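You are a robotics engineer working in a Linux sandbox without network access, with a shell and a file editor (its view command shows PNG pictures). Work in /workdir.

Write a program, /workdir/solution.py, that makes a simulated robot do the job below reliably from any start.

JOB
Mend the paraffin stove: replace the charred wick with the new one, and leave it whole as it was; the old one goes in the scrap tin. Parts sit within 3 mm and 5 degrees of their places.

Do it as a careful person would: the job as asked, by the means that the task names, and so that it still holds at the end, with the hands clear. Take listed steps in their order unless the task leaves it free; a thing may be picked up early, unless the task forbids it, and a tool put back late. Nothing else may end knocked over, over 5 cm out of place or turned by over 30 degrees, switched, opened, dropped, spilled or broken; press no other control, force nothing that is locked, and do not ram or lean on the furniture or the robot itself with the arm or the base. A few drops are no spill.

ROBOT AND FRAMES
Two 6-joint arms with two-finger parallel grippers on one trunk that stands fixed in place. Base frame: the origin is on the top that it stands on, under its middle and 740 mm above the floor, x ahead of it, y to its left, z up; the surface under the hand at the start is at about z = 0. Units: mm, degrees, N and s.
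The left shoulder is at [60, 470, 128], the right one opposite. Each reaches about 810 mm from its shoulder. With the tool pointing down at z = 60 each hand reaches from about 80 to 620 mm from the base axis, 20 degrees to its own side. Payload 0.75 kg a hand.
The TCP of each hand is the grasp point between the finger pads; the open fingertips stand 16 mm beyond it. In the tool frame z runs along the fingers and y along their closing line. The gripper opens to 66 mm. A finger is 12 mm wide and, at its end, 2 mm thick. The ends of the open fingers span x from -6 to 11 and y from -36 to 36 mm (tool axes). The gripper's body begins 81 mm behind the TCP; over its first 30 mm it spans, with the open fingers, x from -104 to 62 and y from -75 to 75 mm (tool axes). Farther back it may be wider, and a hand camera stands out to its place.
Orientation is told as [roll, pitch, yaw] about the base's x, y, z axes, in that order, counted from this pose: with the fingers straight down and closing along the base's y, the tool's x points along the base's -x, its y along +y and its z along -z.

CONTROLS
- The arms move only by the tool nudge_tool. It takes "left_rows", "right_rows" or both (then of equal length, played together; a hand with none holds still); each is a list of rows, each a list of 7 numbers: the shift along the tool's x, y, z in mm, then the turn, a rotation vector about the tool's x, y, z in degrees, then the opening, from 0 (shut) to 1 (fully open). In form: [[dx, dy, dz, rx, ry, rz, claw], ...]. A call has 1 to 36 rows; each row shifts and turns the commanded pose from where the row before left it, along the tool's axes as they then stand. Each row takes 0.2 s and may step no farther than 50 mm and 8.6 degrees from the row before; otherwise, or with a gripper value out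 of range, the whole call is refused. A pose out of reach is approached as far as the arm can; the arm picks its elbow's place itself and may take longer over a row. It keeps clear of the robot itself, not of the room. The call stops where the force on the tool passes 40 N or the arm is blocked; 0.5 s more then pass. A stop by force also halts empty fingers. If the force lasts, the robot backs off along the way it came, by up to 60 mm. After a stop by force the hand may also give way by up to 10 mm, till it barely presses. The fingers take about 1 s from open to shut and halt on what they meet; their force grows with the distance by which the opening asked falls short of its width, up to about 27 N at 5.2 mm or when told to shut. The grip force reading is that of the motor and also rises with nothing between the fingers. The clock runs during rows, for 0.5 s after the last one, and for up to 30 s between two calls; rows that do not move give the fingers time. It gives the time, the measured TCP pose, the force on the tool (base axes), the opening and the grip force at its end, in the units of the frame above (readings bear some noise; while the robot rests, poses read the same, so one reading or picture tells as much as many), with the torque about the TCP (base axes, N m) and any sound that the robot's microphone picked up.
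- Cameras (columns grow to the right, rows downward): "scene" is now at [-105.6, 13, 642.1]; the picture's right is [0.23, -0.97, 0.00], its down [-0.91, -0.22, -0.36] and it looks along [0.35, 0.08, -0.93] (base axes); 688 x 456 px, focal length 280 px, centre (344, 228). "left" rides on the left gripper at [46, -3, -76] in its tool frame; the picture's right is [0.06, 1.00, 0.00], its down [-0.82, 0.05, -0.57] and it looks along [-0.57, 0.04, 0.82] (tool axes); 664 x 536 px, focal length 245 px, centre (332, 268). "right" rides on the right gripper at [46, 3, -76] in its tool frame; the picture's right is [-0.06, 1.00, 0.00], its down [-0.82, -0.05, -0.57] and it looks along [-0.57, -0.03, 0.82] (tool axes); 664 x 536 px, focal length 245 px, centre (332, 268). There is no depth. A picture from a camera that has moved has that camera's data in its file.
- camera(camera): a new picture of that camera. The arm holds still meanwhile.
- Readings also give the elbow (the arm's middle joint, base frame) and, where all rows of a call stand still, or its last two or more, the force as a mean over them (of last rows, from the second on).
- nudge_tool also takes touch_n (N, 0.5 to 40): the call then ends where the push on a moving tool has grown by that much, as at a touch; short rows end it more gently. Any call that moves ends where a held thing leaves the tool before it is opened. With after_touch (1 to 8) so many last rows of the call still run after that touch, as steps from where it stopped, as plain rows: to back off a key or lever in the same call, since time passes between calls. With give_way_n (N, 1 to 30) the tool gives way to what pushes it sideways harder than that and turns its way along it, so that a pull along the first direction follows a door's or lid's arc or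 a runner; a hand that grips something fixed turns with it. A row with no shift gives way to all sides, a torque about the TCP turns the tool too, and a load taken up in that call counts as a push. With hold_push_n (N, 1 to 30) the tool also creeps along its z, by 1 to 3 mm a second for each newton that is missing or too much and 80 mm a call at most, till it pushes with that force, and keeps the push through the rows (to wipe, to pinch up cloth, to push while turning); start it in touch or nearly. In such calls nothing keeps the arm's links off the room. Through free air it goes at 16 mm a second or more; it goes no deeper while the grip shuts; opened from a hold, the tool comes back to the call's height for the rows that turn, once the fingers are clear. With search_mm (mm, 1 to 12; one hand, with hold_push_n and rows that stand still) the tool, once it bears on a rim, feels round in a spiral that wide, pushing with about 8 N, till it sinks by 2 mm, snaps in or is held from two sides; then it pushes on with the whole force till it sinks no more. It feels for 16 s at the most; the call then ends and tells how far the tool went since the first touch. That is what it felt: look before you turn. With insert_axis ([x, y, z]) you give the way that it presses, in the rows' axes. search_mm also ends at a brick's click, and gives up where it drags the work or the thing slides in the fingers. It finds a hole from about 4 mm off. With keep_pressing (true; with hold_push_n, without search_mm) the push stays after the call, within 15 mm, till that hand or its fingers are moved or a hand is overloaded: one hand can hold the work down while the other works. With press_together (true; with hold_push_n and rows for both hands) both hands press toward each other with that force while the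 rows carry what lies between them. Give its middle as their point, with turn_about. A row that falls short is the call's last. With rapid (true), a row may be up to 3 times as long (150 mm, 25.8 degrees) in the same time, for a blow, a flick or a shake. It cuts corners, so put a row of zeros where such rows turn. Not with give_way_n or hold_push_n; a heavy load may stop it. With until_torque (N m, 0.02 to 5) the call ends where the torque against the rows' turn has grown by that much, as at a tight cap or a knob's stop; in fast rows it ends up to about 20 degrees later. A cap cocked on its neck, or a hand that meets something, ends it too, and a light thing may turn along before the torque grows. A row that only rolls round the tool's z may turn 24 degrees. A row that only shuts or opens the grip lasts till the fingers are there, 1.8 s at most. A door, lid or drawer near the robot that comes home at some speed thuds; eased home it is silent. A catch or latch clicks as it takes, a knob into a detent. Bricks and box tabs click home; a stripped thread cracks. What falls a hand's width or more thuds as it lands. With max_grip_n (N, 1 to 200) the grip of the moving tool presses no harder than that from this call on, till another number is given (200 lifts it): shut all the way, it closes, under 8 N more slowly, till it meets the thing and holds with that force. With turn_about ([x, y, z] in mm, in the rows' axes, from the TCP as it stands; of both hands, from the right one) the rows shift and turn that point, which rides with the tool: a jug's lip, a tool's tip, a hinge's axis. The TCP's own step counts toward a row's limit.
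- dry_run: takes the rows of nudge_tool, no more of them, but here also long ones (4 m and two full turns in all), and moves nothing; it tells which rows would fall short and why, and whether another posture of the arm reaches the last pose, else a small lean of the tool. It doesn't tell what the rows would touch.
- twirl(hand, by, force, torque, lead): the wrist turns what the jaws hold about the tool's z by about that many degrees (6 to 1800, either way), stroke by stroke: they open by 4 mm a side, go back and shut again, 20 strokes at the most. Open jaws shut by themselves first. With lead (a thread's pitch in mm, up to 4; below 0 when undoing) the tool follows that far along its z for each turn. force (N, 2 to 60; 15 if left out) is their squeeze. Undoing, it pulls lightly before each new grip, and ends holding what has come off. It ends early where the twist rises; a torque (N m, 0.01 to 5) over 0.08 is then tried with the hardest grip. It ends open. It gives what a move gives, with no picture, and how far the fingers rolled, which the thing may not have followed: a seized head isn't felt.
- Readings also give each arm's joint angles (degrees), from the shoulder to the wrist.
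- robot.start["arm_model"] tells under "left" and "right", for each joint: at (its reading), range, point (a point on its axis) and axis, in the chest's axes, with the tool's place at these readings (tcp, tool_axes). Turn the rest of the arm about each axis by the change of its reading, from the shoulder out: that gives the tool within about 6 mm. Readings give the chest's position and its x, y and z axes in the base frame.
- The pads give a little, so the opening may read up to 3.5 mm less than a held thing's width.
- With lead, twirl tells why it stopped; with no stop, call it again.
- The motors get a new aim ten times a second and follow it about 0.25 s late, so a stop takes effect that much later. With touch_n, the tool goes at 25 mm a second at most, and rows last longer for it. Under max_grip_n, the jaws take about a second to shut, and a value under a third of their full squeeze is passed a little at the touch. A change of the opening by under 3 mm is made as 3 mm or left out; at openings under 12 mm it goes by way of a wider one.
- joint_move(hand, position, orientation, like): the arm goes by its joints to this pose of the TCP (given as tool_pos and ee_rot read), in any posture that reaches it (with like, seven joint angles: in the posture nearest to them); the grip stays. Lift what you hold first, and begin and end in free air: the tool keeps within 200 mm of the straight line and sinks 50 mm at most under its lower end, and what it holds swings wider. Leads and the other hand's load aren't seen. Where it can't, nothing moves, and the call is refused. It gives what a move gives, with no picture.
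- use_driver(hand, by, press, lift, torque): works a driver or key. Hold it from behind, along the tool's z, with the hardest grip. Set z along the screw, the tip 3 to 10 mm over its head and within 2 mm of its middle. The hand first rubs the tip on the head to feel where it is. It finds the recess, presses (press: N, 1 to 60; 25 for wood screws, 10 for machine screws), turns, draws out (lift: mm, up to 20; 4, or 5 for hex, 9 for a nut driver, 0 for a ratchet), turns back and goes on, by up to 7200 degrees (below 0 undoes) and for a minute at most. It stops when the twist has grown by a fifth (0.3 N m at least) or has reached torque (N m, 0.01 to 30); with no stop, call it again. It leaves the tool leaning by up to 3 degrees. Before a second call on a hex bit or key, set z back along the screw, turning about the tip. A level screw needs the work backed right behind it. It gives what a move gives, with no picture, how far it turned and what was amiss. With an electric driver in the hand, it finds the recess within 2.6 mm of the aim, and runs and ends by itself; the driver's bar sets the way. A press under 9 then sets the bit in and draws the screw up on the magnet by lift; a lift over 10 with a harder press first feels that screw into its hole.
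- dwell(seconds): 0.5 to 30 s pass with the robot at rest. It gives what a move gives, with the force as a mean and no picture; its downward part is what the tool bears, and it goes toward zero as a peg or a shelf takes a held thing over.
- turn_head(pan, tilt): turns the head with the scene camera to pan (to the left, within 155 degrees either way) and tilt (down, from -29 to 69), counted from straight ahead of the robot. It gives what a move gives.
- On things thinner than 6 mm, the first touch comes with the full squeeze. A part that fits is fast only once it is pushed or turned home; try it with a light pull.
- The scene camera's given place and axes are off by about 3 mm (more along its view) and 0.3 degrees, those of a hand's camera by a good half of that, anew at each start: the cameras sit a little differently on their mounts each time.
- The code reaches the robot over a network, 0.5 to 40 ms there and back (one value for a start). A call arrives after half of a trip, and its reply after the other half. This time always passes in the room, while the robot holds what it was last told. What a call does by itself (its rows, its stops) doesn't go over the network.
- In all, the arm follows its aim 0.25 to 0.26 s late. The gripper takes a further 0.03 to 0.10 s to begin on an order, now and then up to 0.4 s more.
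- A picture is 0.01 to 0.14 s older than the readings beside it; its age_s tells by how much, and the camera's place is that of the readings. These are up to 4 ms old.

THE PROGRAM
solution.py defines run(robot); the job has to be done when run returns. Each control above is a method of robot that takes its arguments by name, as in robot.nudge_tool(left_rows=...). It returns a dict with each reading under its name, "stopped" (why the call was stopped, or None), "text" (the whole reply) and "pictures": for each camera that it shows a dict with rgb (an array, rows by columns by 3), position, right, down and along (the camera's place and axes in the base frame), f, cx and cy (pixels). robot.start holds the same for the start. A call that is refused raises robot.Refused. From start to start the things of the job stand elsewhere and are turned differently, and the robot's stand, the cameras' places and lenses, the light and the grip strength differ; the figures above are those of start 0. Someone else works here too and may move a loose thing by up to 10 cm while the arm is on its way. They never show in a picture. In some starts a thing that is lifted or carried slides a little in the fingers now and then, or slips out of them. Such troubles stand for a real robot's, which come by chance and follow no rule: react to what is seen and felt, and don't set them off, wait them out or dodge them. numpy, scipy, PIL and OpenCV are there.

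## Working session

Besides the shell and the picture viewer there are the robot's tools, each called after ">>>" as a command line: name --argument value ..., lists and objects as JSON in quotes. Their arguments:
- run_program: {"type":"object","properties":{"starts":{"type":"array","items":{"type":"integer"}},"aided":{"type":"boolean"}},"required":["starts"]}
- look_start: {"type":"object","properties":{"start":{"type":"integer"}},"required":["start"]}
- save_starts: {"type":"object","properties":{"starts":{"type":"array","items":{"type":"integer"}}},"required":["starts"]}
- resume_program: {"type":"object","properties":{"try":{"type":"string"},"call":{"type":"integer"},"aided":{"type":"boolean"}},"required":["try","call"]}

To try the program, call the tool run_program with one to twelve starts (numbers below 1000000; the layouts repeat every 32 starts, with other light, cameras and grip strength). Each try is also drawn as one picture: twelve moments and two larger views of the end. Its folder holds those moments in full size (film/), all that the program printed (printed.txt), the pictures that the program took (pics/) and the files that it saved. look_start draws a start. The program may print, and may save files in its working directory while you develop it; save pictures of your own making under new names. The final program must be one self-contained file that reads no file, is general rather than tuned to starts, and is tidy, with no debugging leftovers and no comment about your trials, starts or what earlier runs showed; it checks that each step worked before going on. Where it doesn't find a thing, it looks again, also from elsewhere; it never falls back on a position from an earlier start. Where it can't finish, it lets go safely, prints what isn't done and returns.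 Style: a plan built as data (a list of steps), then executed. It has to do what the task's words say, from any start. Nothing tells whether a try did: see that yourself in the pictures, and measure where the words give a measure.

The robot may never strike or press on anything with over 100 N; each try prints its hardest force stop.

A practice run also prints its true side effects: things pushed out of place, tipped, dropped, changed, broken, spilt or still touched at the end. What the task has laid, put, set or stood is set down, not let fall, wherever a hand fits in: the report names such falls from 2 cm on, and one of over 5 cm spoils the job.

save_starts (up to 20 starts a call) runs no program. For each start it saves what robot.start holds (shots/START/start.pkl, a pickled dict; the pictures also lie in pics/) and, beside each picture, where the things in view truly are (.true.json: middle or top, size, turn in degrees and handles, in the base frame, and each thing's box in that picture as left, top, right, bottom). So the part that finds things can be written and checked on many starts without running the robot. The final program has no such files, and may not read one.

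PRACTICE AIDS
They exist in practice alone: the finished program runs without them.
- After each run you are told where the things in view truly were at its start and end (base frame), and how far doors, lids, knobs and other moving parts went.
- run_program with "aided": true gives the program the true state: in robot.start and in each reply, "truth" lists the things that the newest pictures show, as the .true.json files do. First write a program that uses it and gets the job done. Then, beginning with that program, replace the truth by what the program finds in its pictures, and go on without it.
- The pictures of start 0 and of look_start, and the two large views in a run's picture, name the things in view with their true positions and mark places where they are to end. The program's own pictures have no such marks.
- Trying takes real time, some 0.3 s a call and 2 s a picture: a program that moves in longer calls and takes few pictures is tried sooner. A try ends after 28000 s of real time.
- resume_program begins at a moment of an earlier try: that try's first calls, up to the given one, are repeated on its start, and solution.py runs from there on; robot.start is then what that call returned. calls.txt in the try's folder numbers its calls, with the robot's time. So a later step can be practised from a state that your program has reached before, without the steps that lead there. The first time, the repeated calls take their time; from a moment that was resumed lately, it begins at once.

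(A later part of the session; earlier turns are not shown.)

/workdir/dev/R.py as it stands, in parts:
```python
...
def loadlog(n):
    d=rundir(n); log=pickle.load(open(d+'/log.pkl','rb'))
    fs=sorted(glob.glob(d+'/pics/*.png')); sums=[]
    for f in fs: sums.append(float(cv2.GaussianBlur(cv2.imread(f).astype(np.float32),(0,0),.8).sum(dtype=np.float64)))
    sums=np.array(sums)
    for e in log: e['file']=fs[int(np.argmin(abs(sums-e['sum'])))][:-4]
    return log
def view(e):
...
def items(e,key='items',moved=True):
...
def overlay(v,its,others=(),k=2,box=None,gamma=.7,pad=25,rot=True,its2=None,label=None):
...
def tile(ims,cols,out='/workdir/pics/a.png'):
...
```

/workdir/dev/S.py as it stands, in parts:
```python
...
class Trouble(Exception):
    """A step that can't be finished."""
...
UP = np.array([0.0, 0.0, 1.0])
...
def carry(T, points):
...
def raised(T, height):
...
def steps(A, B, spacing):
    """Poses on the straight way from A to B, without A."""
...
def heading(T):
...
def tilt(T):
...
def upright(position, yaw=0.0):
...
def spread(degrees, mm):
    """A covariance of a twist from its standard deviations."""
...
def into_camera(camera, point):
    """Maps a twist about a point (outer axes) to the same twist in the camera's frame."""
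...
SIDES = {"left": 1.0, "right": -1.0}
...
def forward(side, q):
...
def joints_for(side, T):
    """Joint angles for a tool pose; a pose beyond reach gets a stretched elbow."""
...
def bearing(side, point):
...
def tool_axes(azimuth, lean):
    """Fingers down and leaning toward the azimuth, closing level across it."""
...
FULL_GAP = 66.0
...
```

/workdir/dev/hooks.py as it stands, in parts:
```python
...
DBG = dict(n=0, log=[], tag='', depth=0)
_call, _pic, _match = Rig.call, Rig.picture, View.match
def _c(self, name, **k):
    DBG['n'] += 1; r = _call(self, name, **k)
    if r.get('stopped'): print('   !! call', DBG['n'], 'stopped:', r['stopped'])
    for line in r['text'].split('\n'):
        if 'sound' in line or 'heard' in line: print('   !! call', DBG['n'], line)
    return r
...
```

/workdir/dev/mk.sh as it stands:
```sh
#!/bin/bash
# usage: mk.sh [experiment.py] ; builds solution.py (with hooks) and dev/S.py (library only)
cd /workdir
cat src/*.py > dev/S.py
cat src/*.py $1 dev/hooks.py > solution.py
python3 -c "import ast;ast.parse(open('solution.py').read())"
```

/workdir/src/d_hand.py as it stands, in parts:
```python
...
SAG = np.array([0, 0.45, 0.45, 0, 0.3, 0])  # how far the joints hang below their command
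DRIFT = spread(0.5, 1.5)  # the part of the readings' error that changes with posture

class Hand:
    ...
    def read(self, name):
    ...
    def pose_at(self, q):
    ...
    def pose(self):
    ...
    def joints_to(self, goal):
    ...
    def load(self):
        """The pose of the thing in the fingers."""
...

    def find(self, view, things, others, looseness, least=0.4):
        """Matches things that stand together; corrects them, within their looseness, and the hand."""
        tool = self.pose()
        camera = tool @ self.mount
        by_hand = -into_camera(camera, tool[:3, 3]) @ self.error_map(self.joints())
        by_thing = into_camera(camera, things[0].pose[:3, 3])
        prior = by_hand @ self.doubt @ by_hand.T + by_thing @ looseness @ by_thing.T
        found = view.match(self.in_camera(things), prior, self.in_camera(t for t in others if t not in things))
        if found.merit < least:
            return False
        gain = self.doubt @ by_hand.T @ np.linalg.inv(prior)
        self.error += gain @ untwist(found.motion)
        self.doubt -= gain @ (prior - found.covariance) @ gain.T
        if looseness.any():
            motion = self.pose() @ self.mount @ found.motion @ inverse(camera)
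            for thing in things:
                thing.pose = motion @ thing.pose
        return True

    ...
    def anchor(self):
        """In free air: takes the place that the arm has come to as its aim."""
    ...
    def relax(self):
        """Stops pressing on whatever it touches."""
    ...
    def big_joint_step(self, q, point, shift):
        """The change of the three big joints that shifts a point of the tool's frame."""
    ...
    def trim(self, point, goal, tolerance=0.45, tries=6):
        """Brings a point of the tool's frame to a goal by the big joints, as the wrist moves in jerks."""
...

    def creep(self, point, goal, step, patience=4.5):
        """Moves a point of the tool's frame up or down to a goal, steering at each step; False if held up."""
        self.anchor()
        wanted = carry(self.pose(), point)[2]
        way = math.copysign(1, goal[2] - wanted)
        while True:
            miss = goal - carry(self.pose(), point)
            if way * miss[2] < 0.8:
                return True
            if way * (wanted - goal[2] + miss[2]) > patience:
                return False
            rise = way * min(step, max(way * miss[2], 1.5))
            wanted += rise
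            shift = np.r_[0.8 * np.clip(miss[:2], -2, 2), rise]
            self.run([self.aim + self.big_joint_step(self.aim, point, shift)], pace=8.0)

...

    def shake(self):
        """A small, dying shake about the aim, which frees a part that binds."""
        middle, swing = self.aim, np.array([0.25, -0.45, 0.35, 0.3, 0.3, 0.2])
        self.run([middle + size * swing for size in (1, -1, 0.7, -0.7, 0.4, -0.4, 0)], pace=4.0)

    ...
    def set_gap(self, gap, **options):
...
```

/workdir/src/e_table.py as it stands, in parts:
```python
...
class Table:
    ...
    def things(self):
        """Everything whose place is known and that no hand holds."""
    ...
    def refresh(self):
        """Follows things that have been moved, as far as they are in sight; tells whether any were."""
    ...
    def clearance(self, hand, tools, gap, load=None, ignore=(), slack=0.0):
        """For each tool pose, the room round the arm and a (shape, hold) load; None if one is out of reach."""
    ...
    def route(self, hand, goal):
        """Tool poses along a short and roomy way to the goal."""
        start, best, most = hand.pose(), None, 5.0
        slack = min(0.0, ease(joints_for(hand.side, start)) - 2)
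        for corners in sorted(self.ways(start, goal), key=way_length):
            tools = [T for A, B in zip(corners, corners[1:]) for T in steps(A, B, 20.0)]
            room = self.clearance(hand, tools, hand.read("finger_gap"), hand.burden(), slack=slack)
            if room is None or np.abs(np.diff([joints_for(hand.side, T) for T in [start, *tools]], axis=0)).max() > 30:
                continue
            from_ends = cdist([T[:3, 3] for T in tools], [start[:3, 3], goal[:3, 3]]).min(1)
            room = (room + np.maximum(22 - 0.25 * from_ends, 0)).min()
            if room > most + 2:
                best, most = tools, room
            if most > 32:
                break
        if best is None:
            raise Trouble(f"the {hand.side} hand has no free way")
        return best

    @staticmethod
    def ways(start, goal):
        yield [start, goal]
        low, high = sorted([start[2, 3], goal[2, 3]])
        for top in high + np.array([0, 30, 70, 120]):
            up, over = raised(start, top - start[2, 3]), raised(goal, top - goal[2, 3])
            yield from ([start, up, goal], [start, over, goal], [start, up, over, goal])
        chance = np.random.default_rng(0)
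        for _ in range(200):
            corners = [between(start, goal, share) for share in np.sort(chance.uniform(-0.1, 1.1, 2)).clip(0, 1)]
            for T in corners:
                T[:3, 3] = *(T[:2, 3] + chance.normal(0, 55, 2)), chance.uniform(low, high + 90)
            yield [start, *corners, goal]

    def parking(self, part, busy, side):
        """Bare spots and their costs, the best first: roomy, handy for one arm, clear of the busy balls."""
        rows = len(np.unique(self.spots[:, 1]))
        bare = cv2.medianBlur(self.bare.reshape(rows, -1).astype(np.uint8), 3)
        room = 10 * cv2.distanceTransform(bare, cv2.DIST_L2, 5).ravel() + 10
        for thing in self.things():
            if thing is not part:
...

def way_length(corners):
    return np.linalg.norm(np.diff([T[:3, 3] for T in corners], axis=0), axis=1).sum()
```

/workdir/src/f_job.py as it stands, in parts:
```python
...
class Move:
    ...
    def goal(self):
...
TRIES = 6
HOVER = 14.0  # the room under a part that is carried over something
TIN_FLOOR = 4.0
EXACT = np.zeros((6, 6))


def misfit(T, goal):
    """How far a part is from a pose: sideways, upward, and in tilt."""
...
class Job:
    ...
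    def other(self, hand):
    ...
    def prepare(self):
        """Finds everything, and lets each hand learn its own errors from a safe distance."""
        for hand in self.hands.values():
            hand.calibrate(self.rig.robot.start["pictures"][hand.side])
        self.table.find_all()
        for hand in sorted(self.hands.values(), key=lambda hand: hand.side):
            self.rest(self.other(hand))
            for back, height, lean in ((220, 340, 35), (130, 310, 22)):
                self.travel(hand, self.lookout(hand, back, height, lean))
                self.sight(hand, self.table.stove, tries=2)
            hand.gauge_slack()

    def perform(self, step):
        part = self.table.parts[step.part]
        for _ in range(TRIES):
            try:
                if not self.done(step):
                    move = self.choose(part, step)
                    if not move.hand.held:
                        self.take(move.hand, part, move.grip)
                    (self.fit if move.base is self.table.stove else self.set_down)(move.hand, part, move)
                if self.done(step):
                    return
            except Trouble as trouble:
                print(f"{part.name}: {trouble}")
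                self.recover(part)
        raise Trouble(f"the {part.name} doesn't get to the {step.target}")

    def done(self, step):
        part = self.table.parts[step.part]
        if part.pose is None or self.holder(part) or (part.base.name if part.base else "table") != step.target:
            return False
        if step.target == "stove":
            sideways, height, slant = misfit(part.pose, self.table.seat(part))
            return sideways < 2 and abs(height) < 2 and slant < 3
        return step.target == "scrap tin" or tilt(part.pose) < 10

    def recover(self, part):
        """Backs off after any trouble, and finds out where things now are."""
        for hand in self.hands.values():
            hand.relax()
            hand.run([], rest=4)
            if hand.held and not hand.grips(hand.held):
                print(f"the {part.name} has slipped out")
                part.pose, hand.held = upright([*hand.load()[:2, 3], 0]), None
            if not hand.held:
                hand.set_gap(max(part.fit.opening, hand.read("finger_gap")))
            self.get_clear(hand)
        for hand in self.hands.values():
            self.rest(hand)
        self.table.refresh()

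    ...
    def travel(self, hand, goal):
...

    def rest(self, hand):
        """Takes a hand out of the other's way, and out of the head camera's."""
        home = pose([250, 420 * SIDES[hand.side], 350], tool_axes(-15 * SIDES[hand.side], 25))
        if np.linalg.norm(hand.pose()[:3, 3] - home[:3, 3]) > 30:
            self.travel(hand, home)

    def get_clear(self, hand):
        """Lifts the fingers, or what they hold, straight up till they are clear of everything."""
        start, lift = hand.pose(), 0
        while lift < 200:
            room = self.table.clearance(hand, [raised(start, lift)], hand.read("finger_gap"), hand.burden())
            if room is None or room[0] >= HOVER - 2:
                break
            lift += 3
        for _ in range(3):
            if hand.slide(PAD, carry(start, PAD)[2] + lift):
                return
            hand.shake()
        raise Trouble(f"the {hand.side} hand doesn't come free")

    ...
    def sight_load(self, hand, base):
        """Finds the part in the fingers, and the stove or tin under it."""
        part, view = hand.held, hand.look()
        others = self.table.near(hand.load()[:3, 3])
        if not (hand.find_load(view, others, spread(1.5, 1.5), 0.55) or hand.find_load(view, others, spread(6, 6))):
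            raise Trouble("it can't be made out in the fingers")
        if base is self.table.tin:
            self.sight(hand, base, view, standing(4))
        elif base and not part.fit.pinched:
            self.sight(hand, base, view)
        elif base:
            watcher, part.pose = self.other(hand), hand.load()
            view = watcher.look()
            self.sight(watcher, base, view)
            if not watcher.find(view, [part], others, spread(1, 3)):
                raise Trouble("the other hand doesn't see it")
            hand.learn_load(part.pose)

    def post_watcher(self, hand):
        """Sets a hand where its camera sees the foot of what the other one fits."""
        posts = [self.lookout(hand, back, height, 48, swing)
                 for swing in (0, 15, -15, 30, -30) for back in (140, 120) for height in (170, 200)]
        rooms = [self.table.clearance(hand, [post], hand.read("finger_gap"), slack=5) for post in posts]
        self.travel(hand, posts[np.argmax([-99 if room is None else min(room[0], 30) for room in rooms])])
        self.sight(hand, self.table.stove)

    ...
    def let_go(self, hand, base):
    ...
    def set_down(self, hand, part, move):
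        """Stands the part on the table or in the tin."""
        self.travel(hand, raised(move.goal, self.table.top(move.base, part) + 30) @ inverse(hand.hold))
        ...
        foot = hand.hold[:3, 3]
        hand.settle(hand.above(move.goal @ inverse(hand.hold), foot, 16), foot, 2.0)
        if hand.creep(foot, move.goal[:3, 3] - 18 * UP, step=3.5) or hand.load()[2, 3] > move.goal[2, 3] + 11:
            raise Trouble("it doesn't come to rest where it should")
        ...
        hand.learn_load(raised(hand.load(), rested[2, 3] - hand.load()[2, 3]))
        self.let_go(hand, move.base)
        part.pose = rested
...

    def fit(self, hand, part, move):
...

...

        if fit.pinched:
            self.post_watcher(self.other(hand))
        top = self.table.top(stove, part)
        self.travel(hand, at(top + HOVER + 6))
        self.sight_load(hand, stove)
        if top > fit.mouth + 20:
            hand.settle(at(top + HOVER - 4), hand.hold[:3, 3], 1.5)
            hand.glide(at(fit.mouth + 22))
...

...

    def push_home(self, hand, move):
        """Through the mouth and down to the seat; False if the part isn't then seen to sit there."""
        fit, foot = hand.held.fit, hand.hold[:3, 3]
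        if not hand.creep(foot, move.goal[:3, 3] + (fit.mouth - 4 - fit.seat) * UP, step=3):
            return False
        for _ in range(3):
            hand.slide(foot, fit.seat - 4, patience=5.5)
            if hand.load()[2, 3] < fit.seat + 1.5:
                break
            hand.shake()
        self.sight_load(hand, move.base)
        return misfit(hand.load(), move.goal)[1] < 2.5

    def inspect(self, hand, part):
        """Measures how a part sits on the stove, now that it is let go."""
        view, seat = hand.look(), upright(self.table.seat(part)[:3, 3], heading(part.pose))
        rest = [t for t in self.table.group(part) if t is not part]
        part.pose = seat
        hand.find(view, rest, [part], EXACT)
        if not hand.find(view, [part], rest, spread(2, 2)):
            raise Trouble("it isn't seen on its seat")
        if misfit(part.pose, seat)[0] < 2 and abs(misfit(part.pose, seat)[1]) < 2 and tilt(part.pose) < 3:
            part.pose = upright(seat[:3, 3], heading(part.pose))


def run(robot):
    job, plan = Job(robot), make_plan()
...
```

```bash
cd /workdir; sed -n '/^== 921/,/960-961/p' runs/011_start1/printed.txt | cut -c1-170; grep -E '^        m' runs/011_start1/printed.txt | awk '{print $3,$4,$6,$8}' | sort | awk '{k=$1" "$2; n[k]++; s[k]+=$3; if(!(k in m)||$3<m[k])m[k]=$3} END{for(k in n) printf "%s n %d mean %.2f min %.2f\n",k,n[k],s[k]/n[k],m[k]}' | sort; head -c 1500 runs/011_start1/calls.txt
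```

```text
== 921 drum->stove left cost 0.3 lean 35 az 2 5 from [351. 662.   0.] goal [170.   47.8  72. ] yaw -0
   921-922 l travel  pad [374.3 630.9 205.6] lag [-0.6 -3.2 -1.5] F [-6. -4. -3.] gap 43.0
        m269 (923, 'left') DRU sc 0.82 seen 0.82 sur 1.0 rot 0.4 d [-0.71  1.28  1.49]
   923-924 l settle  pad [374.7 635.3 188.6] lag [0. 0. 0.] F [7. 3. 3.] gap 43.0
        m270 (925, 'left') DRU sc 0.79 seen 0.77 sur 0.9 rot 0.3 d [-1.23 -0.63 -1.23]
   925-928 l creep True pad [375.6 633.7 161.8] lag [ 0.9  0.8 -2.6] F [-0. -1.  2.] gap 43.0
        m271 (929, 'left') DRU sc 0.81 seen 0.65 sur 0.7 rot 0.1 d [-0.39 -0.07  0.37]
   929-930 l set_gap  pad [374.6 633.6 161.4] lag [-0.5 -0.2 -0.7] F [1. 0. 6.] gap 23.8
        m272 (931, 'left') DRU sc 0.82 seen 0.52 sur 0.4 rot 0.2 d [ 0.52  0.26 -0.49]
   930-931 l sight_load  pad [374.6 633.6 161.4] lag [-0.5 -0.2 -0.7] F [1. 0. 6.] gap 23.8 load [350.8 662.1   0.4] tilt [-0.1  0. ] yaw 105
   931-932 r travel  pad [140.1 -83.9 190.9] lag [-1.7  0.3  0.2] F [-1. -8. -0.] gap 31.7
        m273 (933, 'right') TAN+WIC+COL+INN+OUT+SPR sc 0.68 seen 1.00 sur 1.2 rot 0.4 d [-2.42 -0.55  0.48]
   933-935 l travel  pad [137.   29.3 393.8] lag [ 1.1 -2.9 -7. ] F [  2. -13.  10.] gap 23.6 load [168.   48.6 232.7] tilt [ 1.  -1.2] yaw 0
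        m274 (936, 'left') DRU sc 0.84 seen 0.52 sur 0.2 rot 0.7 d [1.45 0.73 1.1 ]
        m275 (937, 'right') TAN+WIC+COL+INN+OUT+SPR sc 0.65 seen 1.00 sur 1.5 rot 0.1 d [-0.75 -0.1   0.02]
        m276 (937, 'right') DRU sc 0.32 seen 0.77 sur 2.9 rot 1.6 d [ 1.42 -0.06  0.68]
drum: the other hand doesn't see it
   937-938 l relax  pad [139.   29.5 391.9] lag [ 2.   0.4 -2.2] F [ -2.  11. -14.] gap 23.2 load [171.   48.4 230.9] tilt [ 0.7 -1.1] yaw 0
   939-940 l slide True pad [139.4  27.5 394.5] lag [ 2.4 -1.6 -2.5] F [ -3.  10. -13.] gap 23.2 load [171.4  46.4 233.6] tilt [ 0.7 -1.1] yaw 0
   940-941 r relax  pad [136.5 -82.8 192. ] lag [-0.8  0.1  0.2] F [ 2.  4. -0.] gap 31.7
   942-943 r set_gap  pad [136.2 -82.7 192. ] lag [-1.   0.2  0.2] F [0. 6. 0.] gap 42.7
   943-944 l travel  pad [249.3 419.4 341.7] lag [-1.8 -0.3  2.3] F [ 3. -1.  6.] gap 23.0 load [226.8 465.6 184.7] tilt [ 9.1 -3.2] yaw 60
   944-945 r travel  pad [ 250.3 -419.   340.9] lag [-0.7  0.7  1.4] F [-2.  1. -7.] gap 42.7
        m277 (946, 'scene') TAN+OUT+COL sc 0.66 seen 1.00 sur 0.3 rot 0.2 d [-0.06  0.01 -0.33]
        m278 (946, 'scene') LEA sc 0.81 seen 1.00 sur 0.8 rot 0.2 d [ 0.26 -0.67 -1.76]
        m279 (946, 'scene') TIN+CHA sc 0.61 seen 1.00 sur 2.4 rot 1.1 d [-4.92  1.26  0.68]
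        m280 (946, 'scene') SUP sc 0.81 seen 1.00 sur 1.1 rot 0.6 d [-3.17 -1.25  0.86]
== 946 drum->stove left cost 0.2 lean 35 az 5 5 from [170.  47. 233.] goal [170.   47.8  72. ] yaw -0
   946-947 r travel  pad [140.2 -84.4 191.5] lag [-1.7 -0.1  0.9] F [-0. -6. -1.] gap 42.7
        m281 (948, 'right') TAN+WIC+COL+INN+OUT+SPR sc 0.68 seen 1.00 sur 1.1 rot 0.1 d [0.48 0.15 0.53]
   948-949 l travel  pad [136.   31.  394.2] lag [ 0.1 -1.1 -6.7] F [ -1.  10. -14.] gap 23.0 load [169.3  48.5 233.3] tilt [ 0.3 -0.6] yaw 0
        m282 (950, 'left') DRU sc 0.84 seen 0.56 sur 57.6 rot 10.7 d [ 2.37 13.01 29.98]
        m283 (951, 'right') TAN+WIC+COL+INN+OUT+SPR sc 0.66 seen 1.00 sur 2.7 rot 0.1 d [-1.   -0.03 -0.63]
        m284 (951, 'right') DRU sc 0.77 seen 0.71 sur 2.8 rot 0.9 d [-1.85  1.6  -3.47]
   949-951 l sight_load  pad [138.9  29.2 396.4] lag [ 0.1 -1.1 -6.7] F [ -1.  10. -14.] gap 23.0 load [182.6  14.6 236.5] tilt [-3.   9.8] yaw -2
   951-953 l settle  pad [134.3  32.8 389.3] lag [0. 0. 0.] F [  2. -13.   8.] gap 23.0 load [168.9  48.2 227.2] tilt [ 0.1 -0.5] yaw -1
        m285 (955, 'left') DRU sc 0.83 seen 0.57 sur 0.0 rot 0.1 d [0.03 0.12 0.2 ]
        m286 (956, 'right') TAN+WIC+COL+INN+OUT+SPR sc 0.72 seen 0.51 sur 0.9 rot 0.1 d [-0.08 -0.13  0.05]
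        m287 (956, 'right') DRU sc 0.77 seen 0.88 sur 0.4 rot 0.5 d [ 0.51 -0.41  0.77]
   954-956 l sight_load  pad [132.9  36.2 264.3] lag [-0.5  2.3 -2.1] F [  3. -12.   4.] gap 23.0 load [167.8  54.8 102.6] tilt [-0.  -1.6] yaw -0
   956-958 l settle  pad [135.   36.9 251.6] lag [0. 0. 0.] F [  2. -12.   2.] gap 23.0 load [170.3  47.9  89.3] tilt [-0.2  1.2] yaw 0
        m288 (959, 'left') DRU sc 0.84 seen 0.57 sur 0.0 rot 0.0 d [0.04 0.05 0.07]
        m289 (960, 'right') TAN+WIC+COL+INN+OUT+SPR sc 0.76 seen 0.45 sur 0.3 rot 0.1 d [-0.02 -0.05  0.04]
        m290 (960, 'right') DRU sc 0.76 seen 0.85 sur 0.1 rot 0.2 d [0.4  0.12 0.13]
   958-960 l sight_load  pad [134.6  37.  251.6] lag [0. 0. 0.] F [  2. -12.   2.] gap 23.0 load [170.   48.3  89.4] tilt [-0.2  1.1] yaw 0
   956-960 l line_up True pad [134.6  37.  251.6] lag [0. 0. 0.] F [  2. -12.   2.] gap 23.0 load [170.   48.3  89.4] tilt [-0.2  1.1] yaw 0
   960-961 l creep False pad [134.3  35.9 253.7] lag [-0.5  0.6  5.1] F [-2.  9. -8.] gap 23.0 load [169.8  46.3  91.4] tilt [-0.2  1.4] yaw 0
'left') DRU n 21 mean 0.83 min 0.79
'left') TAN n 5 mean 0.82 min 0.80
'left') TAN+CHA+COL+INN+OUT+SPR+DRU n 3 mean 0.88 min 0.84
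'left') TAN+CHA+COL+INN+OUT+SPR+DRU+SUP n 2 mean 0.80 min 0.77
'left') TAN+WIC+COL+INN+OUT+SPR n 1 mean 0.83 min 0.83
'left') WIC n 9 mean 0.90 min 0.86
'right') CHA n 3 mean 0.77 min 0.73
'right') COL n 13 mean 0.78 min 0.70
'right') DRU n 13 mean 0.72 min 0.32
'right') INN n 11 mean 0.83 min 0.77
'right') OUT n 43 mean 0.80 min 0.74
'right') SPR n 12 mean 0.85 min 0.80
'right') SUP n 13 mean 0.85 min 0.81
'right') TAN+CHA n 3 mean 0.80 min 0.77
'right') TAN+CHA+COL n 7 mean 0.81 min 0.77
'right') TAN+CHA+COL+INN n 3 mean 0.83 min 0.81
'right') TAN+CHA+COL+INN+OUT n 5 mean 0.82 min 0.80
'right') TAN+CHA+COL+INN+OUT+SPR n 5 mean 0.78 min 0.76
'right') TAN+CHA+COL+INN+OUT+SPR+DRU+SUP n 5 mean 0.78 min 0.68
'right') TAN+WIC n 6 mean 0.79 min 0.78
'right') TAN+WIC+COL n 4 mean 0.78 min 0.77
'right') TAN+WIC+COL+INN n 31 mean 0.72 min 0.59
'right') TAN+WIC+COL+INN+OUT n 20 mean 0.76 min 0.64
'right') TAN+WIC+COL+INN+OUT+SPR n 15 mean 0.73 min 0.65
'right') TAN+WIC+COL+INN+OUT+SPR+DRU n 4 mean 0.72 min 0.67
'right') TIN n 1 mean 0.53 min 0.53
'scene') DRU n 8 mean 0.73 min 0.71
'scene') INN n 3 mean 0.64 min 0.64
'scene') LEA n 12 mean 0.80 min 0.75
'scene') OUT n 4 mean 0.70 min 0.69
'scene') SPR n 6 mean 0.87 min 0.87
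'scene') SUP n 11 mean 0.74 min 0.00
'scene') TAN+CHA n 1 mean 0.77 min 0.77
'scene') TAN+COL+CHA n 4 mean 0.77 min 0.72
'scene') TAN+DRU+OUT n 2 mean 0.77 min 0.76
'scene') TAN+OUT+COL n 5 mean 0.72 min 0.66
'scene') TIN n 10 mean 0.74 min 0.74
'scene') TIN+CHA n 2 mean 0.60 min 0.60
'scene') WIC n 10 mean 0.74 min 0.74
Non sc n 2 mean 0.00 min 0.00
1 2.3 s turn_head
2 2.3 s camera
3 14.6 s nudge_tool
4 18.3 s nudge_tool
5 18.3 s camera
6 21.2 s nudge_tool
7 21.2 s camera
8 22.9 s nudge_tool
9 24.2 s nudge_tool
10 25.6 s nudge_tool
11 29.0 s nudge_tool
12 32.7 s nudge_tool
13 32.7 s camera
14 39.3 s nudge_tool
15 39.3 s camera
16 41.1 s nudge_tool
17 42.4 s nudge_tool
18 43.8 s nudge_tool
19 53.5 s nudge_tool
20 53.5 s camera
21 55.9 s nudge_tool
22 56.6 s nudge_tool
23 56.6 s camera
24 59.1 s nudge_tool
25 60.0 s nudge_tool
26 60.8 s nudge_tool
27 60.8 s camera
28 62.5 s nudge_tool
29 63.5 s nudge_tool
30 64.4 s nudge_tool
31 65.8 s nudge_tool
32 66.7 s nudge_tool
33 67.7 s nudge_tool
34 68.6 s nudge_tool
35 69.4 s nudge_tool
36 70.1 s nudge_tool
37 70.2 s camera
38 78.3 s nudge_tool
39 78.3 s camera
40 79.1 s camera
41 80.7 s nudge_tool
42 82.0 s nudge_tool
43 83.3 s nudge_tool
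44 84.3 s nudge_tool
45 85.2 s nudge_tool
46 86.2 s nudge_tool
47 87.1 s nudge_tool
48 87.8 s nudge_tool
49 89.0 s nudge_tool
50 90.3 s nudge_tool
51 91.7 s nudge_tool
52 92.7 s nudge_tool
53 93.6 s nudge_tool
54 94.4 s nudge_tool
55 94.4 s camera
56 100.2 s nudge_tool
57 105.2 s nudge_tool
58 105.2 s camera
59 107.4 s nudge_tool
60 108.1 s nudge_tool
61 108.8 s nudge_tool
62 108.9 s camera
63 111.2 s nudge_tool
64 112.1 s nudge_tool
65 112.9 s nudge_tool
66 112.9 s camera
67 114.4 s nudge_tool
68 115.5 s nudge_tool
69 116.8 s nudge_tool
70 117.9 s nudge_tool
71 119.0 s nudge_tool
72 120.0 s nudge_tool
73 120.9 s nudge_tool
74 121.9 s nudge_tool
```

```bash
cd /workdir/dev; cat > ov.py <<'E'
"""usage: ov.py run cols k m1 m2 ... : overlays of logged matches (cyan prior, red result)"""
from R import *
log=loadlog(int(sys.argv[1])); ims=[]; k=float(sys.argv[3])
for a in sys.argv[4:]:
    full=a.endswith('f'); e=log[int(a.rstrip('f'))]; v=view(e)
    im=overlay(v,items(e),items(e,'others',False),k=int(max(k,1)),box=(0,0,*v.free.shape[::-1]) if full else None,its2=items(e,moved=False),label=f"m{a} {v.name} {e['score']:.2f}")
    ims.append(im)
tile(ims,int(sys.argv[2]))
E
sed -i "s/    for e in log: e\['file'\]/    for e in log: e['file']/" R.py; time python3 ov.py 11 2 1 274f 276f 282f 284f
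```

```text
real	0m6.204s
user	0m4.892s
sys	0m1.041s
```

View /workdir/pics/a.png

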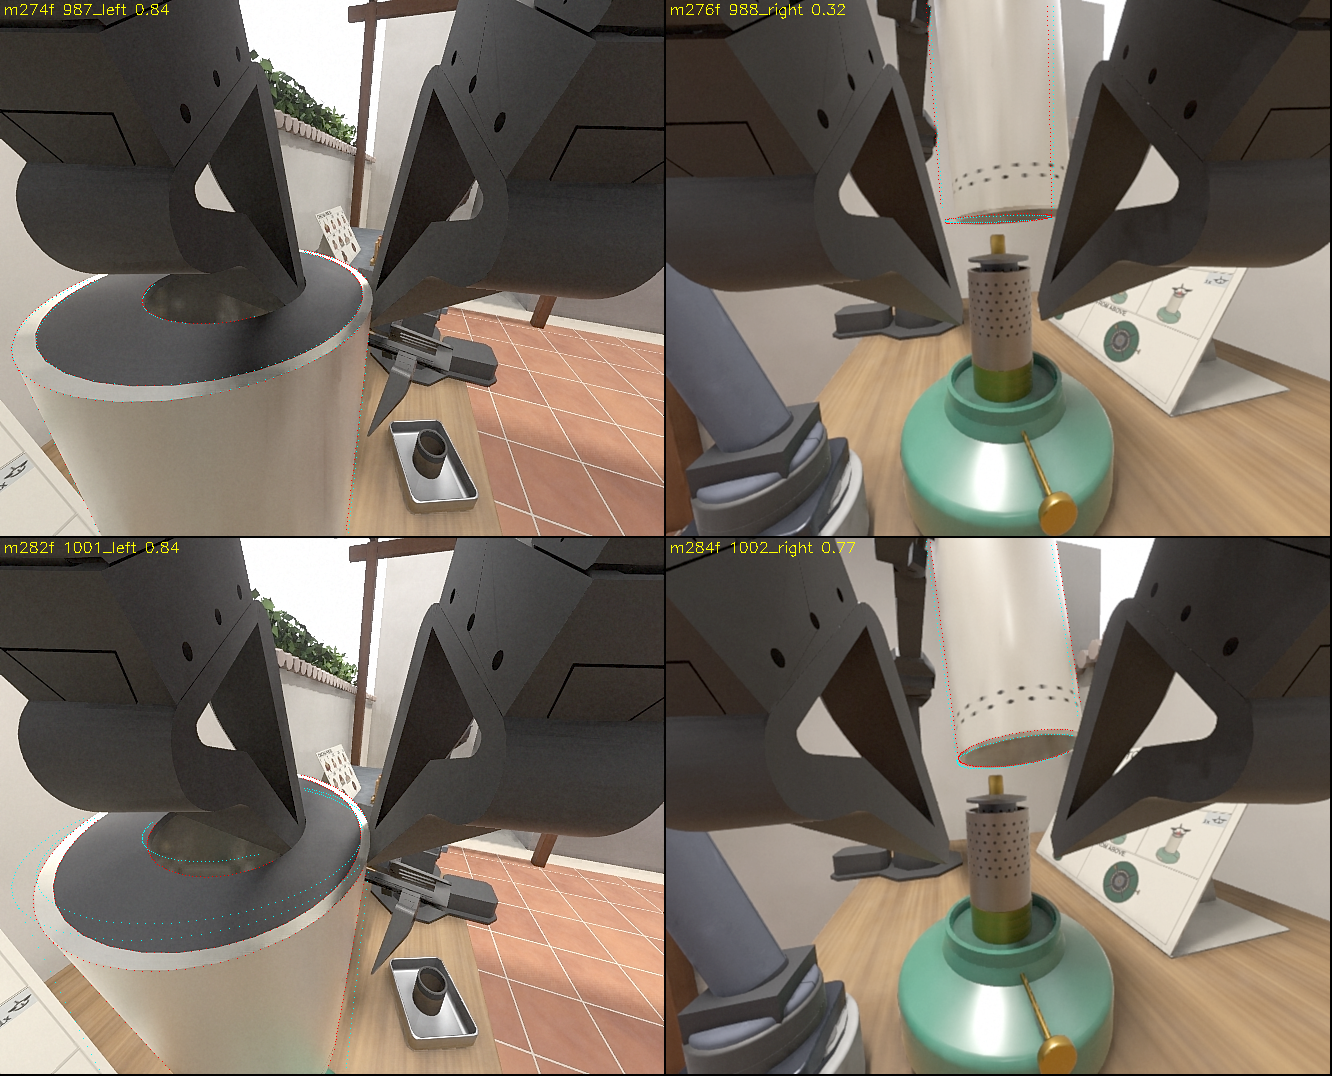

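```bash
cd /workdir; python3 - <<'E'
s=open('src/d_hand.py').read()
old=s[s.index('    def creep(self'):s.index('    def shake(self')]
new='''    def creep(self, point, goal, step):
        """Lowers a point of the tool's frame to a goal, steering at each step; False if held up."""
        self.anchor()
        behind = 0.0
        while True:
            at = carry(self.pose(), point)
            miss = goal - at
            if miss[2] > -0.8:
                return True
            if behind > PATIENCE:
                return False
            drop = min(step, max(-miss[2], 1.5), PATIENCE + 1 - behind)
            steer = 0.8 * np.clip(miss[:2], -2, 2) * (np.linalg.norm(miss[:2]) > 0.6 and behind < 3)
            self.run([self.aim + self.big_joint_step(self.aim, point, np.r_[steer, -drop])], pace=8.0)
            gained = at[2] - carry(self.pose(), point)[2]
            behind = max(behind + drop - gained, 0) * (0.5 if gained > 0.6 * drop else 1)

    def slide(self, point, height, step=10.0, patience=PATIENCE):
        """Moves a guided point of the tool's frame up or down to a height, without steering; False if held up."""
        way, behind = math.copysign(1, height - carry(self.pose(), point)[2]), 0.0
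        while True:
            at, aimed = carry(self.pose(), point)[2], self.pose_at(self.aim)
            if way * (height - at) < 0.8:
                return True
            if behind > patience:
                return False
            way_on = min(step, max(way * (height - at), 1.5), patience + 1 - behind)
            self.run([self.joints_to(T) for T in steps(aimed, raised(aimed, way * way_on), 4.0)], pace=5.0)
            gained = way * (carry(self.pose(), point)[2] - at)
            behind = max(behind + way_on - gained, 0) * (0.5 if gained > 0.6 * way_on else 1)

'''
s=s.replace(old,new)
s=s.replace('''DRIFT = spread''','''PATIENCE = 8.0  # how far the arm may fall behind its aim before it counts as held up
DRIFT = spread''')
s=s.replace('''    def find(self, view, things, others, looseness, least=0.4):''','''    def find(self, view, things, others, looseness, pivot=(0, 0, 0), least=0.4):''')
s=s.replace('by_thing = into_camera(camera, things[0].pose[:3, 3])','by_thing = into_camera(camera, carry(things[0].pose, pivot))')
open('src/d_hand.py','w').write(s)

s=open('src/e_table.py').read()
s=s.replace('''        for corners in sorted(self.ways(start, goal), key=way_length):
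            tools = [T for A, B in zip(corners, corners[1:]) for T in steps(A, B, 20.0)]
''','''        ways = [(corners, by_joints) for corners in sorted(self.ways(start, goal), key=way_length)
                for by_joints in (False, True)]
        for corners, by_joints in ways:
            tools = [T for A, B in zip(corners, corners[1:])
                     for T in (swing(hand.side, A, B) if by_joints else steps(A, B, 20.0))]
''')
s=s.replace('''            if room is None or np.abs(np.diff([joints_for(hand.side, T) for T in [start, *tools]], axis=0)).max() > 30:
                continue
''','''            if room is None or np.abs(np.diff([joints_for(hand.side, T) for T in [start, *tools]], axis=0)).max() > 30:
                continue
            if hand.held and max(tilt(T @ hand.hold) for T in tools) > max(tilt(hand.load()), tilt(goal @ hand.hold)) + 8:
                continue
''')
s=s.replace('''def way_length(corners):''','''def swing(side, A, B):
    """Poses on the way from A to B on which the joints turn evenly, without A."""
    first, last = joints_for(side, A), joints_for(side, B)
    count = 1 + int(np.abs(last - first).max() / 3)
    return [forward(side, q) for q in np.linspace(first, last, count + 1)[1:-1]] + [B]


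def way_length(corners):''')
open('src/e_table.py','w').write(s)

s=open('src/f_job.py').read()
s=s.replace('''        for _ in range(TRIES):
            try:''','''        for attempt in range(TRIES):
            try:''').replace('self.recover(part)','self.recover(part, attempt)').replace('def recover(self, part):','def recover(self, part, attempt):')
s=s.replace('''        for hand in self.hands.values():
            hand.relax()
            hand.run([], rest=4)
''','''        for hand in self.hands.values():
            if self.resting(hand) and not hand.held:
                continue
            hand.relax()
            hand.run([], rest=4)
''')
s=s.replace('''        for hand in self.hands.values():
            self.rest(hand)
        self.table.refresh()''','''        for hand in self.hands.values():
            if attempt or not hand.held:
                self.rest(hand)
        self.table.refresh()''')
old=s[s.index('    def rest(self, hand)'):s.index('        start, lift = hand.pose(), 0')]
new='''    @staticmethod
    def resting(hand):
        return np.linalg.norm(hand.pose()[:3, 3] - HOME * [1, SIDES[hand.side], 1]) < 30

    def rest(self, hand):
        """Takes a hand out of the other's way, and out of the head camera's."""
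        if not self.resting(hand):
            place, lean = HOME * [1, SIDES[hand.side], 1], 180 - tilt(hand.pose()) if hand.held else 25
            self.travel(hand, pose(place, tool_axes(bearing(hand.side, place), lean)))

    def get_clear(self, hand, lift=0):
        """Lifts the fingers, or what they hold, straight up till they are clear of everything."""
'''
s=s.replace(old,new).replace('        start, lift = hand.pose(), 0\n','        start = hand.pose()\n')
s=s.replace('TIN_FLOOR = 4.0\n','TIN_FLOOR = 4.0\nHOME = np.array([250.0, 420.0, 350.0])\n')
s=s.replace('''            if not watcher.find(view, [part], others, spread(1, 3)):''','''            if not watcher.find(view, [part], others, spread(1.5, 4), pivot=part.fit.pads * UP):''')
s=s.replace('''        rooms = [self.table.clearance(hand, [post], hand.read("finger_gap"), slack=5) for post in posts]
''','''        rooms = [self.table.clearance(hand, [post], FULL_GAP, slack=5) for post in posts]
        hand.set_gap(FULL_GAP)
''')
s=s.replace('''        self.get_clear(hand)
        self.sight_load(hand, None)''','''        self.get_clear(hand, 20)
        self.sight_load(hand, None)''')
old=s[s.index('        if hand.creep(foot, move.goal[:3, 3] - 18'):s.index('        self.let_go(hand, move.base)')]
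new='''        if (not hand.creep(foot, move.goal[:3, 3] + 5 * UP, step=4) or hand.slide(foot, -15, step=2.5, patience=3.5)
                or hand.load()[2, 3] > move.goal[2, 3] + 6):
            raise Trouble("it doesn't come to rest where it should")
        rested = upright([*hand.load()[:2, 3], move.goal[2, 3]], heading(hand.load()))
'''
s=s.replace(old,new)
s=s.replace('''        if fit.pinched:
            self.post_watcher(self.other(hand))
        top = self.table.top(stove, part)
        self.travel(hand, at(top + HOVER + 6))
''','''        top = self.table.top(stove, part)
        self.travel(hand, at(top + HOVER + 6))
        if fit.pinched:
            self.post_watcher(self.other(hand))
''')
old=s[s.index('    def push_home(self'):s.index('    def inspect(self')]
new='''    def push_home(self, hand, move):
        """Through the mouth, and down onto the middle of the seat; False if it isn't then seen to sit there."""
        fit, foot, seat = hand.held.fit, hand.hold[:3, 3], move.goal[:3, 3]
        if not hand.creep(foot, seat + (fit.mouth - 4 - fit.seat) * UP, step=3):
            return False
        for _ in range(3):
            if hand.load()[2, 3] < fit.seat + 6 or hand.slide(foot, fit.seat + 5):
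                break
            hand.shake()
        else:
            return False
        self.sight_load(hand, move.base)
        for _ in range(3):
            if misfit(hand.load(), move.goal)[0] > 0.9:
                hand.trim(hand.hold[:3, 3], seat + 3 * UP, tolerance=0.6, tries=3)
            hand.creep(hand.hold[:3, 3], seat, step=2)
            self.sight_load(hand, move.base)
            sideways, height, _ = misfit(hand.load(), move.goal)
            if sideways < 1.3 and height < 2:
                return True
        return sideways < 2 and height < 2.5

'''
s=s.replace(old,new)
s=s.replace('''        if step.target == "stove":
            sideways, height, slant = misfit(part.pose, self.table.seat(part))
            return sideways < 2 and abs(height) < 2 and slant < 3
        return step.target == "scrap tin" or tilt(part.pose) < 10
''','''        if step.target == "stove":
            return self.seated(part)
        return step.target == "scrap tin" or tilt(part.pose) < 10

    def seated(self, part):
        sideways, height, slant = misfit(part.pose, self.table.seat(part))
        return sideways < 2.3 and abs(height) < 2 and slant < 3
''')
old=s[s.index('        if misfit(part.pose, seat)[0] < 2'):s.index('def run(robot)')]
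new='''        if self.seated(part):
            part.pose = upright([*(seat[:2, 3] + part.place[:2]) / 2, seat[2, 3]], heading(part.pose))


'''
s=s.replace(old,new)
open('src/f_job.py','w').write(s)
E
bash dev/mk.sh dev/x0.py; cd dev; OMP_NUM_THREADS=1 timeout 500 python3 t16.py '[4]' > /tmp/o1 2>&1 & cd /workdir/dev;  OMP_NUM_THREADS=1 timeout 500 python3 t16.py '[30]'; wait; cat /tmp/o1
```

```text
== start 30
[171  99][ 1 -1] [415 461][ 4 -1] [  75 -221][-1 -3] [  4 314][2 2]
   pan supp->table r cost 3.0 lean 30 az -29 4 goal [420. -80.] yaw 0 9.3s
      route right n 30 room 19 4.1s
   drum    ->table l cost 3.7 lean 35 az 3 23 goal [530. 140.] yaw 60 0.5s
      route left n 28 room 17 2.1s
      route left n 44 room 25 3.3s
   flame sp->table r cost 2.5 lean 30 az -4 -31 goal [270. -90.] yaw -45 5.1s
      route right n 23 room 23 1.8s
   outer fl->table r cost 2.2 lean 30 az -4 0 goal [ 440. -250.] yaw -45 0.2s
   inner fl->table r cost 2.1 lean 25 az -4 0 goal [ 160. -100.] yaw 0 0.3s
   collar  ->table r cost 3.2 lean 30 az -4 3 goal [ 540. -370.] yaw -60 3.2s
      route right n 36 room 20 5.4s
   charred ->scrap r cost 1.7 lean 25 az -4 0 goal [  75. -221.] yaw 11 0.2s
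   new wick->stove l cost 4.6 lean 25 az -101 -2 goal [171.  99.] yaw 135 0.7s
   collar  ->stove r cost 0.8 lean 30 az 3 -4 goal [171.  99.] yaw -0 0.2s
      route right n 35 room 20 2.4s
   inner fl->stove r cost 1.1 lean 25 az 0 -4 goal [171.  99.] yaw -0 0.2s
   outer fl->stove r cost 0.5 lean 30 az 0 -4 goal [171.  99.] yaw -0 0.1s
   flame sp->stove r cost 1.7 lean 30 az -31 -4 goal [171.  99.] yaw -0 0.2s
   drum    ->stove l cost 0.9 lean 35 az 23 3 goal [171.  99.] yaw -0 0.3s
      route left n 43 room 28 2.6s
   pan supp->stove r cost 1.4 lean 30 az 4 -29 goal [171.  99.] yaw -0 0.2s
calls 412 rows 1822 pics 117 57s
== start 4
[170 100][0 0] [455 385][ 4 -2] [ 155 -264][-6  1] [166 336][3 1]
   pan supp->table r cost 3.3 lean 30 az -30 3 goal [400. -90.] yaw 0 10.4s
      route right n 28 room 18 3.4s
   drum    ->table l cost 3.8 lean 35 az -7 -7 goal [ 100. -110.] yaw -15 0.3s
   flame sp->table r cost 3.0 lean 30 az -5 18 goal [ 510. -240.] yaw -30 3.4s
   outer fl->table r cost 2.6 lean 30 az -5 2 goal [ 510. -370.] yaw -60 1.1s
   inner fl->table r cost 2.2 lean 30 az -5 27 goal [260. -80.] yaw 15 0.6s
      route right n 18 room 17 1.5s
   collar  ->table r cost 3.2 lean 30 az -5 26 goal [ 380. -250.] yaw -15 1.1s
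   charred ->scrap r cost 2.2 lean 30 az -5 43 goal [ 155. -264.] yaw 33 0.3s
      route right n 34 room 17 3.5s
   new wick->stove l cost 4.0 lean 25 az -99 -2 goal [170. 100.] yaw 74 0.6s
      route left n 19 room 20 1.8s
   collar  ->stove r cost 1.6 lean 30 az 26 -5 goal [170. 100.] yaw -1 0.4s
   inner fl->stove r cost 1.4 lean 30 az 27 -5 goal [170. 100.] yaw -1 0.2s
   outer fl->stove r cost 0.3 lean 30 az 2 -5 goal [170. 100.] yaw -1 0.1s
   flame sp->stove r cost 1.1 lean 30 az 18 -5 goal [170. 100.] yaw -1 0.2s
   drum    ->stove l cost 0.6 lean 35 az -7 -7 goal [170. 100.] yaw -1 0.3s
   pan supp->stove r cost 2.1 lean 30 az 3 -30 goal [170. 100.] yaw -1 0.2s
calls 414 rows 1815 pics 117 53s
```

```bash
cd /workdir; python3 - <<'E'
s=open('dev/hooks.py').read()
s=s.replace("print(","_dbg(")
s=s.replace("_call, _pic, _match =","""_F, _print = [], print
def _dbg(*a):
    if not _F: _F.append(open('debug.txt', 'w'))
    _print(*a, file=_F[0], flush=True)
def print(*a):
    _dbg('##', DBG['n'], *a)
    if ': at the' not in str(a[0]): _print(DBG['n'], *a)
_call, _pic, _match =""")
s=s.replace("if r.get('stopped'): _dbg(","if r.get('stopped'): print(").replace("in line: _dbg(","in line: print(")
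s=s.replace("_dbg('cpu', _tm.process_time())","_dbg('cpu', _tm.process_time())")
open('dev/hooks.py','w').write(s)
E
bash dev/mk.sh dev/x0.py
```

```text
(no output)
```

>>> run_program --starts '[0,2,3,4,5,30]'

```text
start 0: the program ran to its end; ended at 1108 s after 827 calls; force stops 0; side effects: none; picture: runs/012_start0/film.png
truly, at the start (base frame, mm): new wick middle [126.0, 292.0, 26.0], turned 65.0 degrees; flame spreader middle [170.0, 100.0, 204.0], turned -90.0 degrees; stove drum middle [170.0, 100.0, 158.0], turned -90.0 degrees; pan support middle [170.0, 100.0, 249.0], turned -90.0 degrees; stove scrap top [121.0, -244.0, 4.0], turned -124.0 degrees; leaflet middle [466.0, 497.0, 133.0], turned -95.0 degrees; paraffin stove middle [170.0, 91.0, 58.0], turned -90.0 degrees; scrap tin middle [121.0, -244.0, 15.0], turned -124.0 degrees
truly, at the end (base frame, mm): flame spreader middle [173.0, 94.0, 204.0], turned -89.0 degrees; stove drum middle [173.0, 93.0, 158.0], turned -89.0 degrees; pan support middle [172.0, 94.0, 249.0], turned -90.0 degrees; charred wick middle [123.0, -242.0, 30.0], turned -78.0 degrees; stove scrap top [122.0, -242.0, 4.0], turned -124.0 degrees; leaflet middle [466.0, 497.0, 133.0], turned -95.0 degrees; scrap tin middle [122.0, -242.0, 15.0], turned -124.0 degrees
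91 drum: it doesn't come to rest where it should
101 drum: it doesn't come to rest where it should
113 drum: it doesn't come to rest where it should
125 drum: it doesn't come to rest where it should
362 new wick: the left hand doesn't see the new wick
367 the new wick has been moved

start 2: the program ran to its end; ended at 299 s after 165 calls; force stops 0; side effects: stove drum is still touched; picture: runs/012_start2/film.png
truly, at the start (base frame, mm): new wick middle [2.0, 251.0, 26.0], turned 83.0 degrees; flame spreader middle [170.0, 100.0, 204.0], turned -90.0 degrees; stove drum middle [170.0, 100.0, 158.0], turned -90.0 degrees; pan support middle [170.0, 100.0, 249.0], turned -90.0 degrees; stove scrap top [70.0, -158.0, 4.0], turned -98.0 degrees; leaflet middle [452.0, 446.0, 133.0], turned -71.0 degrees
truly, at the end (base frame, mm): new wick middle [2.0, 251.0, 26.0], turned 83.0 degrees; wick collar middle [170.0, 100.0, 100.0], turned -90.0 degrees; inner flame tube middle [170.0, 100.0, 156.0], turned -90.0 degrees; outer flame tube middle [170.0, 100.0, 145.0], turned -90.0 degrees; flame spreader middle [170.0, 100.0, 204.0], turned -90.0 degrees; stove drum middle [258.0, 465.0, 271.0], turned -31.0 degrees; pan support middle [402.0, -60.0, 17.0], turned -90.0 degrees; stove scrap top [70.0, -158.0, 4.0], turned -98.0 degrees; leaflet middle [452.0, 446.0, 133.0], turned -71.0 degrees
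98 drum: it doesn't come to rest where it should
110 drum: it doesn't come to rest where it should
122 drum: it doesn't come to rest where it should
135 drum: it doesn't come to rest where it should
147 drum: it doesn't come to rest where it should
161 drum: it doesn't come to rest where it should
165 stopped: the drum doesn't get to the table
165 not done: drum to the table; flame spreader to the table; outer flame tube to the table; inner flame tube to the table; collar to the table; charred wick to the scrap tin; new wick to the stove; collar to the stove; inner flame tube to the stove; outer flame tube to the stove; flame spreader to the stove; drum to the stove; pan support to the stove

start 3: the program ran to its end; ended at 1004 s after 782 calls; force stops 0; side effects: none; picture: runs/012_start3/film.png
truly, at the start (base frame, mm): new wick middle [35.0, 255.0, 26.0], turned -141.0 degrees; flame spreader middle [170.0, 0.0, 204.0], turned -90.0 degrees; stove drum middle [170.0, 0.0, 158.0], turned -90.0 degrees; pan support middle [170.0, 0.0, 249.0], turned -90.0 degrees; stove scrap top [81.0, -226.0, 4.0], turned -78.0 degrees; leaflet middle [501.0, 213.0, 133.0], turned -85.0 degrees
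truly, at the end (base frame, mm): flame spreader middle [171.0, -3.0, 204.0], turned -91.0 degrees; stove drum middle [171.0, -2.0, 158.0], turned -85.0 degrees; pan support middle [171.0, -1.0, 249.0], turned -91.0 degrees; charred wick middle [79.0, -230.0, 30.0], turned -78.0 degrees; stove scrap top [81.0, -224.0, 4.0], turned -78.0 degrees; leaflet middle [501.0, 213.0, 133.0], turned -85.0 degrees; scrap tin middle [81.0, -224.0, 15.0], turned -78.0 degrees

start 4: the program ran to its end; ended at 376 s after 163 calls; force stops 0; side effects: stove drum is still touched; picture: runs/012_start4/film.png
truly, at the start (base frame, mm): new wick middle [163.0, 335.0, 26.0], turned -128.0 degrees; flame spreader middle [170.0, 100.0, 204.0], turned -90.0 degrees; stove drum middle [170.0, 100.0, 158.0], turned -90.0 degrees; pan support middle [170.0, 100.0, 249.0], turned -90.0 degrees; stove scrap top [161.0, -265.0, 4.0], turned -73.0 degrees; leaflet middle [451.0, 387.0, 133.0], turned -72.0 degrees; scrap tin middle [161.0, -265.0, 15.0], turned -73.0 degrees
truly, at the end (base frame, mm): new wick middle [163.0, 335.0, 26.0], turned -128.0 degrees; wick collar middle [170.0, 100.0, 100.0], turned -90.0 degrees; outer flame tube middle [170.0, 100.0, 145.0], turned -90.0 degrees; flame spreader middle [170.0, 100.0, 204.0], turned -90.0 degrees; stove drum middle [241.0, 389.0, 261.0], turned -25.0 degrees; pan support middle [365.0, -73.0, 17.0], turned -74.0 degrees; stove scrap top [161.0, -265.0, 4.0], turned -73.0 degrees; leaflet middle [451.0, 387.0, 133.0], turned -72.0 degrees; scrap tin middle [161.0, -265.0, 15.0], turned -73.0 degrees
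93 drum: it doesn't come to rest where it should
105 drum: it doesn't come to rest where it should
119 drum: it doesn't come to rest where it should
132 drum: it doesn't come to rest where it should
145 drum: it doesn't come to rest where it should
158 drum: it doesn't come to rest where it should
163 stopped: the drum doesn't get to the table
163 not done: drum to the table; flame spreader to the table; outer flame tube to the table; inner flame tube to the table; collar to the table; charred wick to the scrap tin; new wick to the stove; collar to the stove; inner flame tube to the stove; outer flame tube to the stove; flame spreader to the stove; drum to the stove; pan support to the stove

start 5: the program ran to its end; ended at 712 s after 412 calls; force stops 0; side effects: none; picture: runs/012_start5/film.png
truly, at the start (base frame, mm): new wick middle [99.0, 265.0, 26.0], turned -70.0 degrees; flame spreader middle [170.0, 100.0, 204.0], turned -90.0 degrees; stove drum middle [170.0, 100.0, 158.0], turned -90.0 degrees; pan support middle [170.0, 100.0, 249.0], turned -90.0 degrees; stove scrap top [21.0, -281.0, 4.0], turned -79.0 degrees; leaflet middle [464.0, 300.0, 133.0], turned -100.0 degrees; paraffin stove middle [170.0, 91.0, 58.0], turned -90.0 degrees
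truly, at the end (base frame, mm): new wick middle [99.0, 265.0, 26.0], turned -70.0 degrees; wick collar middle [551.0, -369.0, 28.0], turned -150.0 degrees; inner flame tube middle [501.0, -233.0, 40.0], turned -134.0 degrees; outer flame tube middle [98.0, -98.0, 43.0], turned -60.0 degrees; flame spreader middle [250.0, -97.0, 17.0], turned -135.0 degrees; stove drum middle [393.0, 643.0, 86.0], turned 15.0 degrees; pan support middle [402.0, -86.0, 17.0], turned -90.0 degrees; charred wick middle [551.0, -370.0, 26.0], turned -150.0 degrees; stove scrap top [21.0, -281.0, 4.0], turned -79.0 degrees; leaflet middle [464.0, 300.0, 133.0], turned -100.0 degrees; scrap tin middle [21.0, -281.0, 15.0], turned -79.0 degrees
284 charred wick: the fingers have missed it
308 charred wick: the fingers have missed it
330 charred wick: the fingers have missed it
353 charred wick: the fingers have missed it
378 charred wick: the fingers have missed it
402 charred wick: the fingers have missed it
412 stopped: the charred wick doesn't get to the scrap tin
412 not done: charred wick to the scrap tin; new wick to the stove; collar to the stove; inner flame tube to the stove; outer flame tube to the stove; flame spreader to the stove; drum to the stove; pan support to the stove

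start 30: the program ran to its end; ended at 1046 s after 751 calls; force stops 0; side effects: none; picture: runs/012_start30/film.png
truly, at the start (base frame, mm): new wick middle [2.0, 312.0, 26.0], turned -117.0 degrees; flame spreader middle [170.0, 100.0, 204.0], turned -90.0 degrees; stove drum middle [170.0, 100.0, 158.0], turned -90.0 degrees; pan support middle [170.0, 100.0, 249.0], turned -90.0 degrees; stove scrap top [76.0, -218.0, 4.0], turned -64.0 degrees; leaflet middle [411.0, 462.0, 133.0], turned -108.0 degrees; paraffin stove middle [170.0, 91.0, 58.0], turned -90.0 degrees
truly, at the end (base frame, mm): wick collar middle [170.0, 100.0, 100.0], turned -91.0 degrees; outer flame tube middle [169.0, 101.0, 145.0], turned -90.0 degrees; flame spreader middle [170.0, 101.0, 204.0], turned -91.0 degrees; stove drum middle [540.0, 142.0, 86.0], turned -30.0 degrees; pan support middle [393.0, -58.0, 17.0], turned -90.0 degrees; charred wick middle [72.0, -215.0, 30.0], turned -79.0 degrees; stove scrap top [76.0, -217.0, 4.0], turned -64.0 degrees; leaflet middle [411.0, 462.0, 133.0], turned -108.0 degrees; scrap tin middle [76.0, -217.0, 15.0], turned -64.0 degrees
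101 drum: it doesn't come to rest where it should
348 new wick: the fingers are held up on their way down
666 drum: the fingers are held up on their way down
682 drum: the fingers are held up on their way down
697 drum: the fingers are held up on their way down
710 drum: the fingers are held up on their way down
725 drum: the fingers are held up on their way down
742 drum: the fingers are held up on their way down
751 stopped: the drum doesn't get to the stove
751 not done: drum to the stove; pan support to the stove
```

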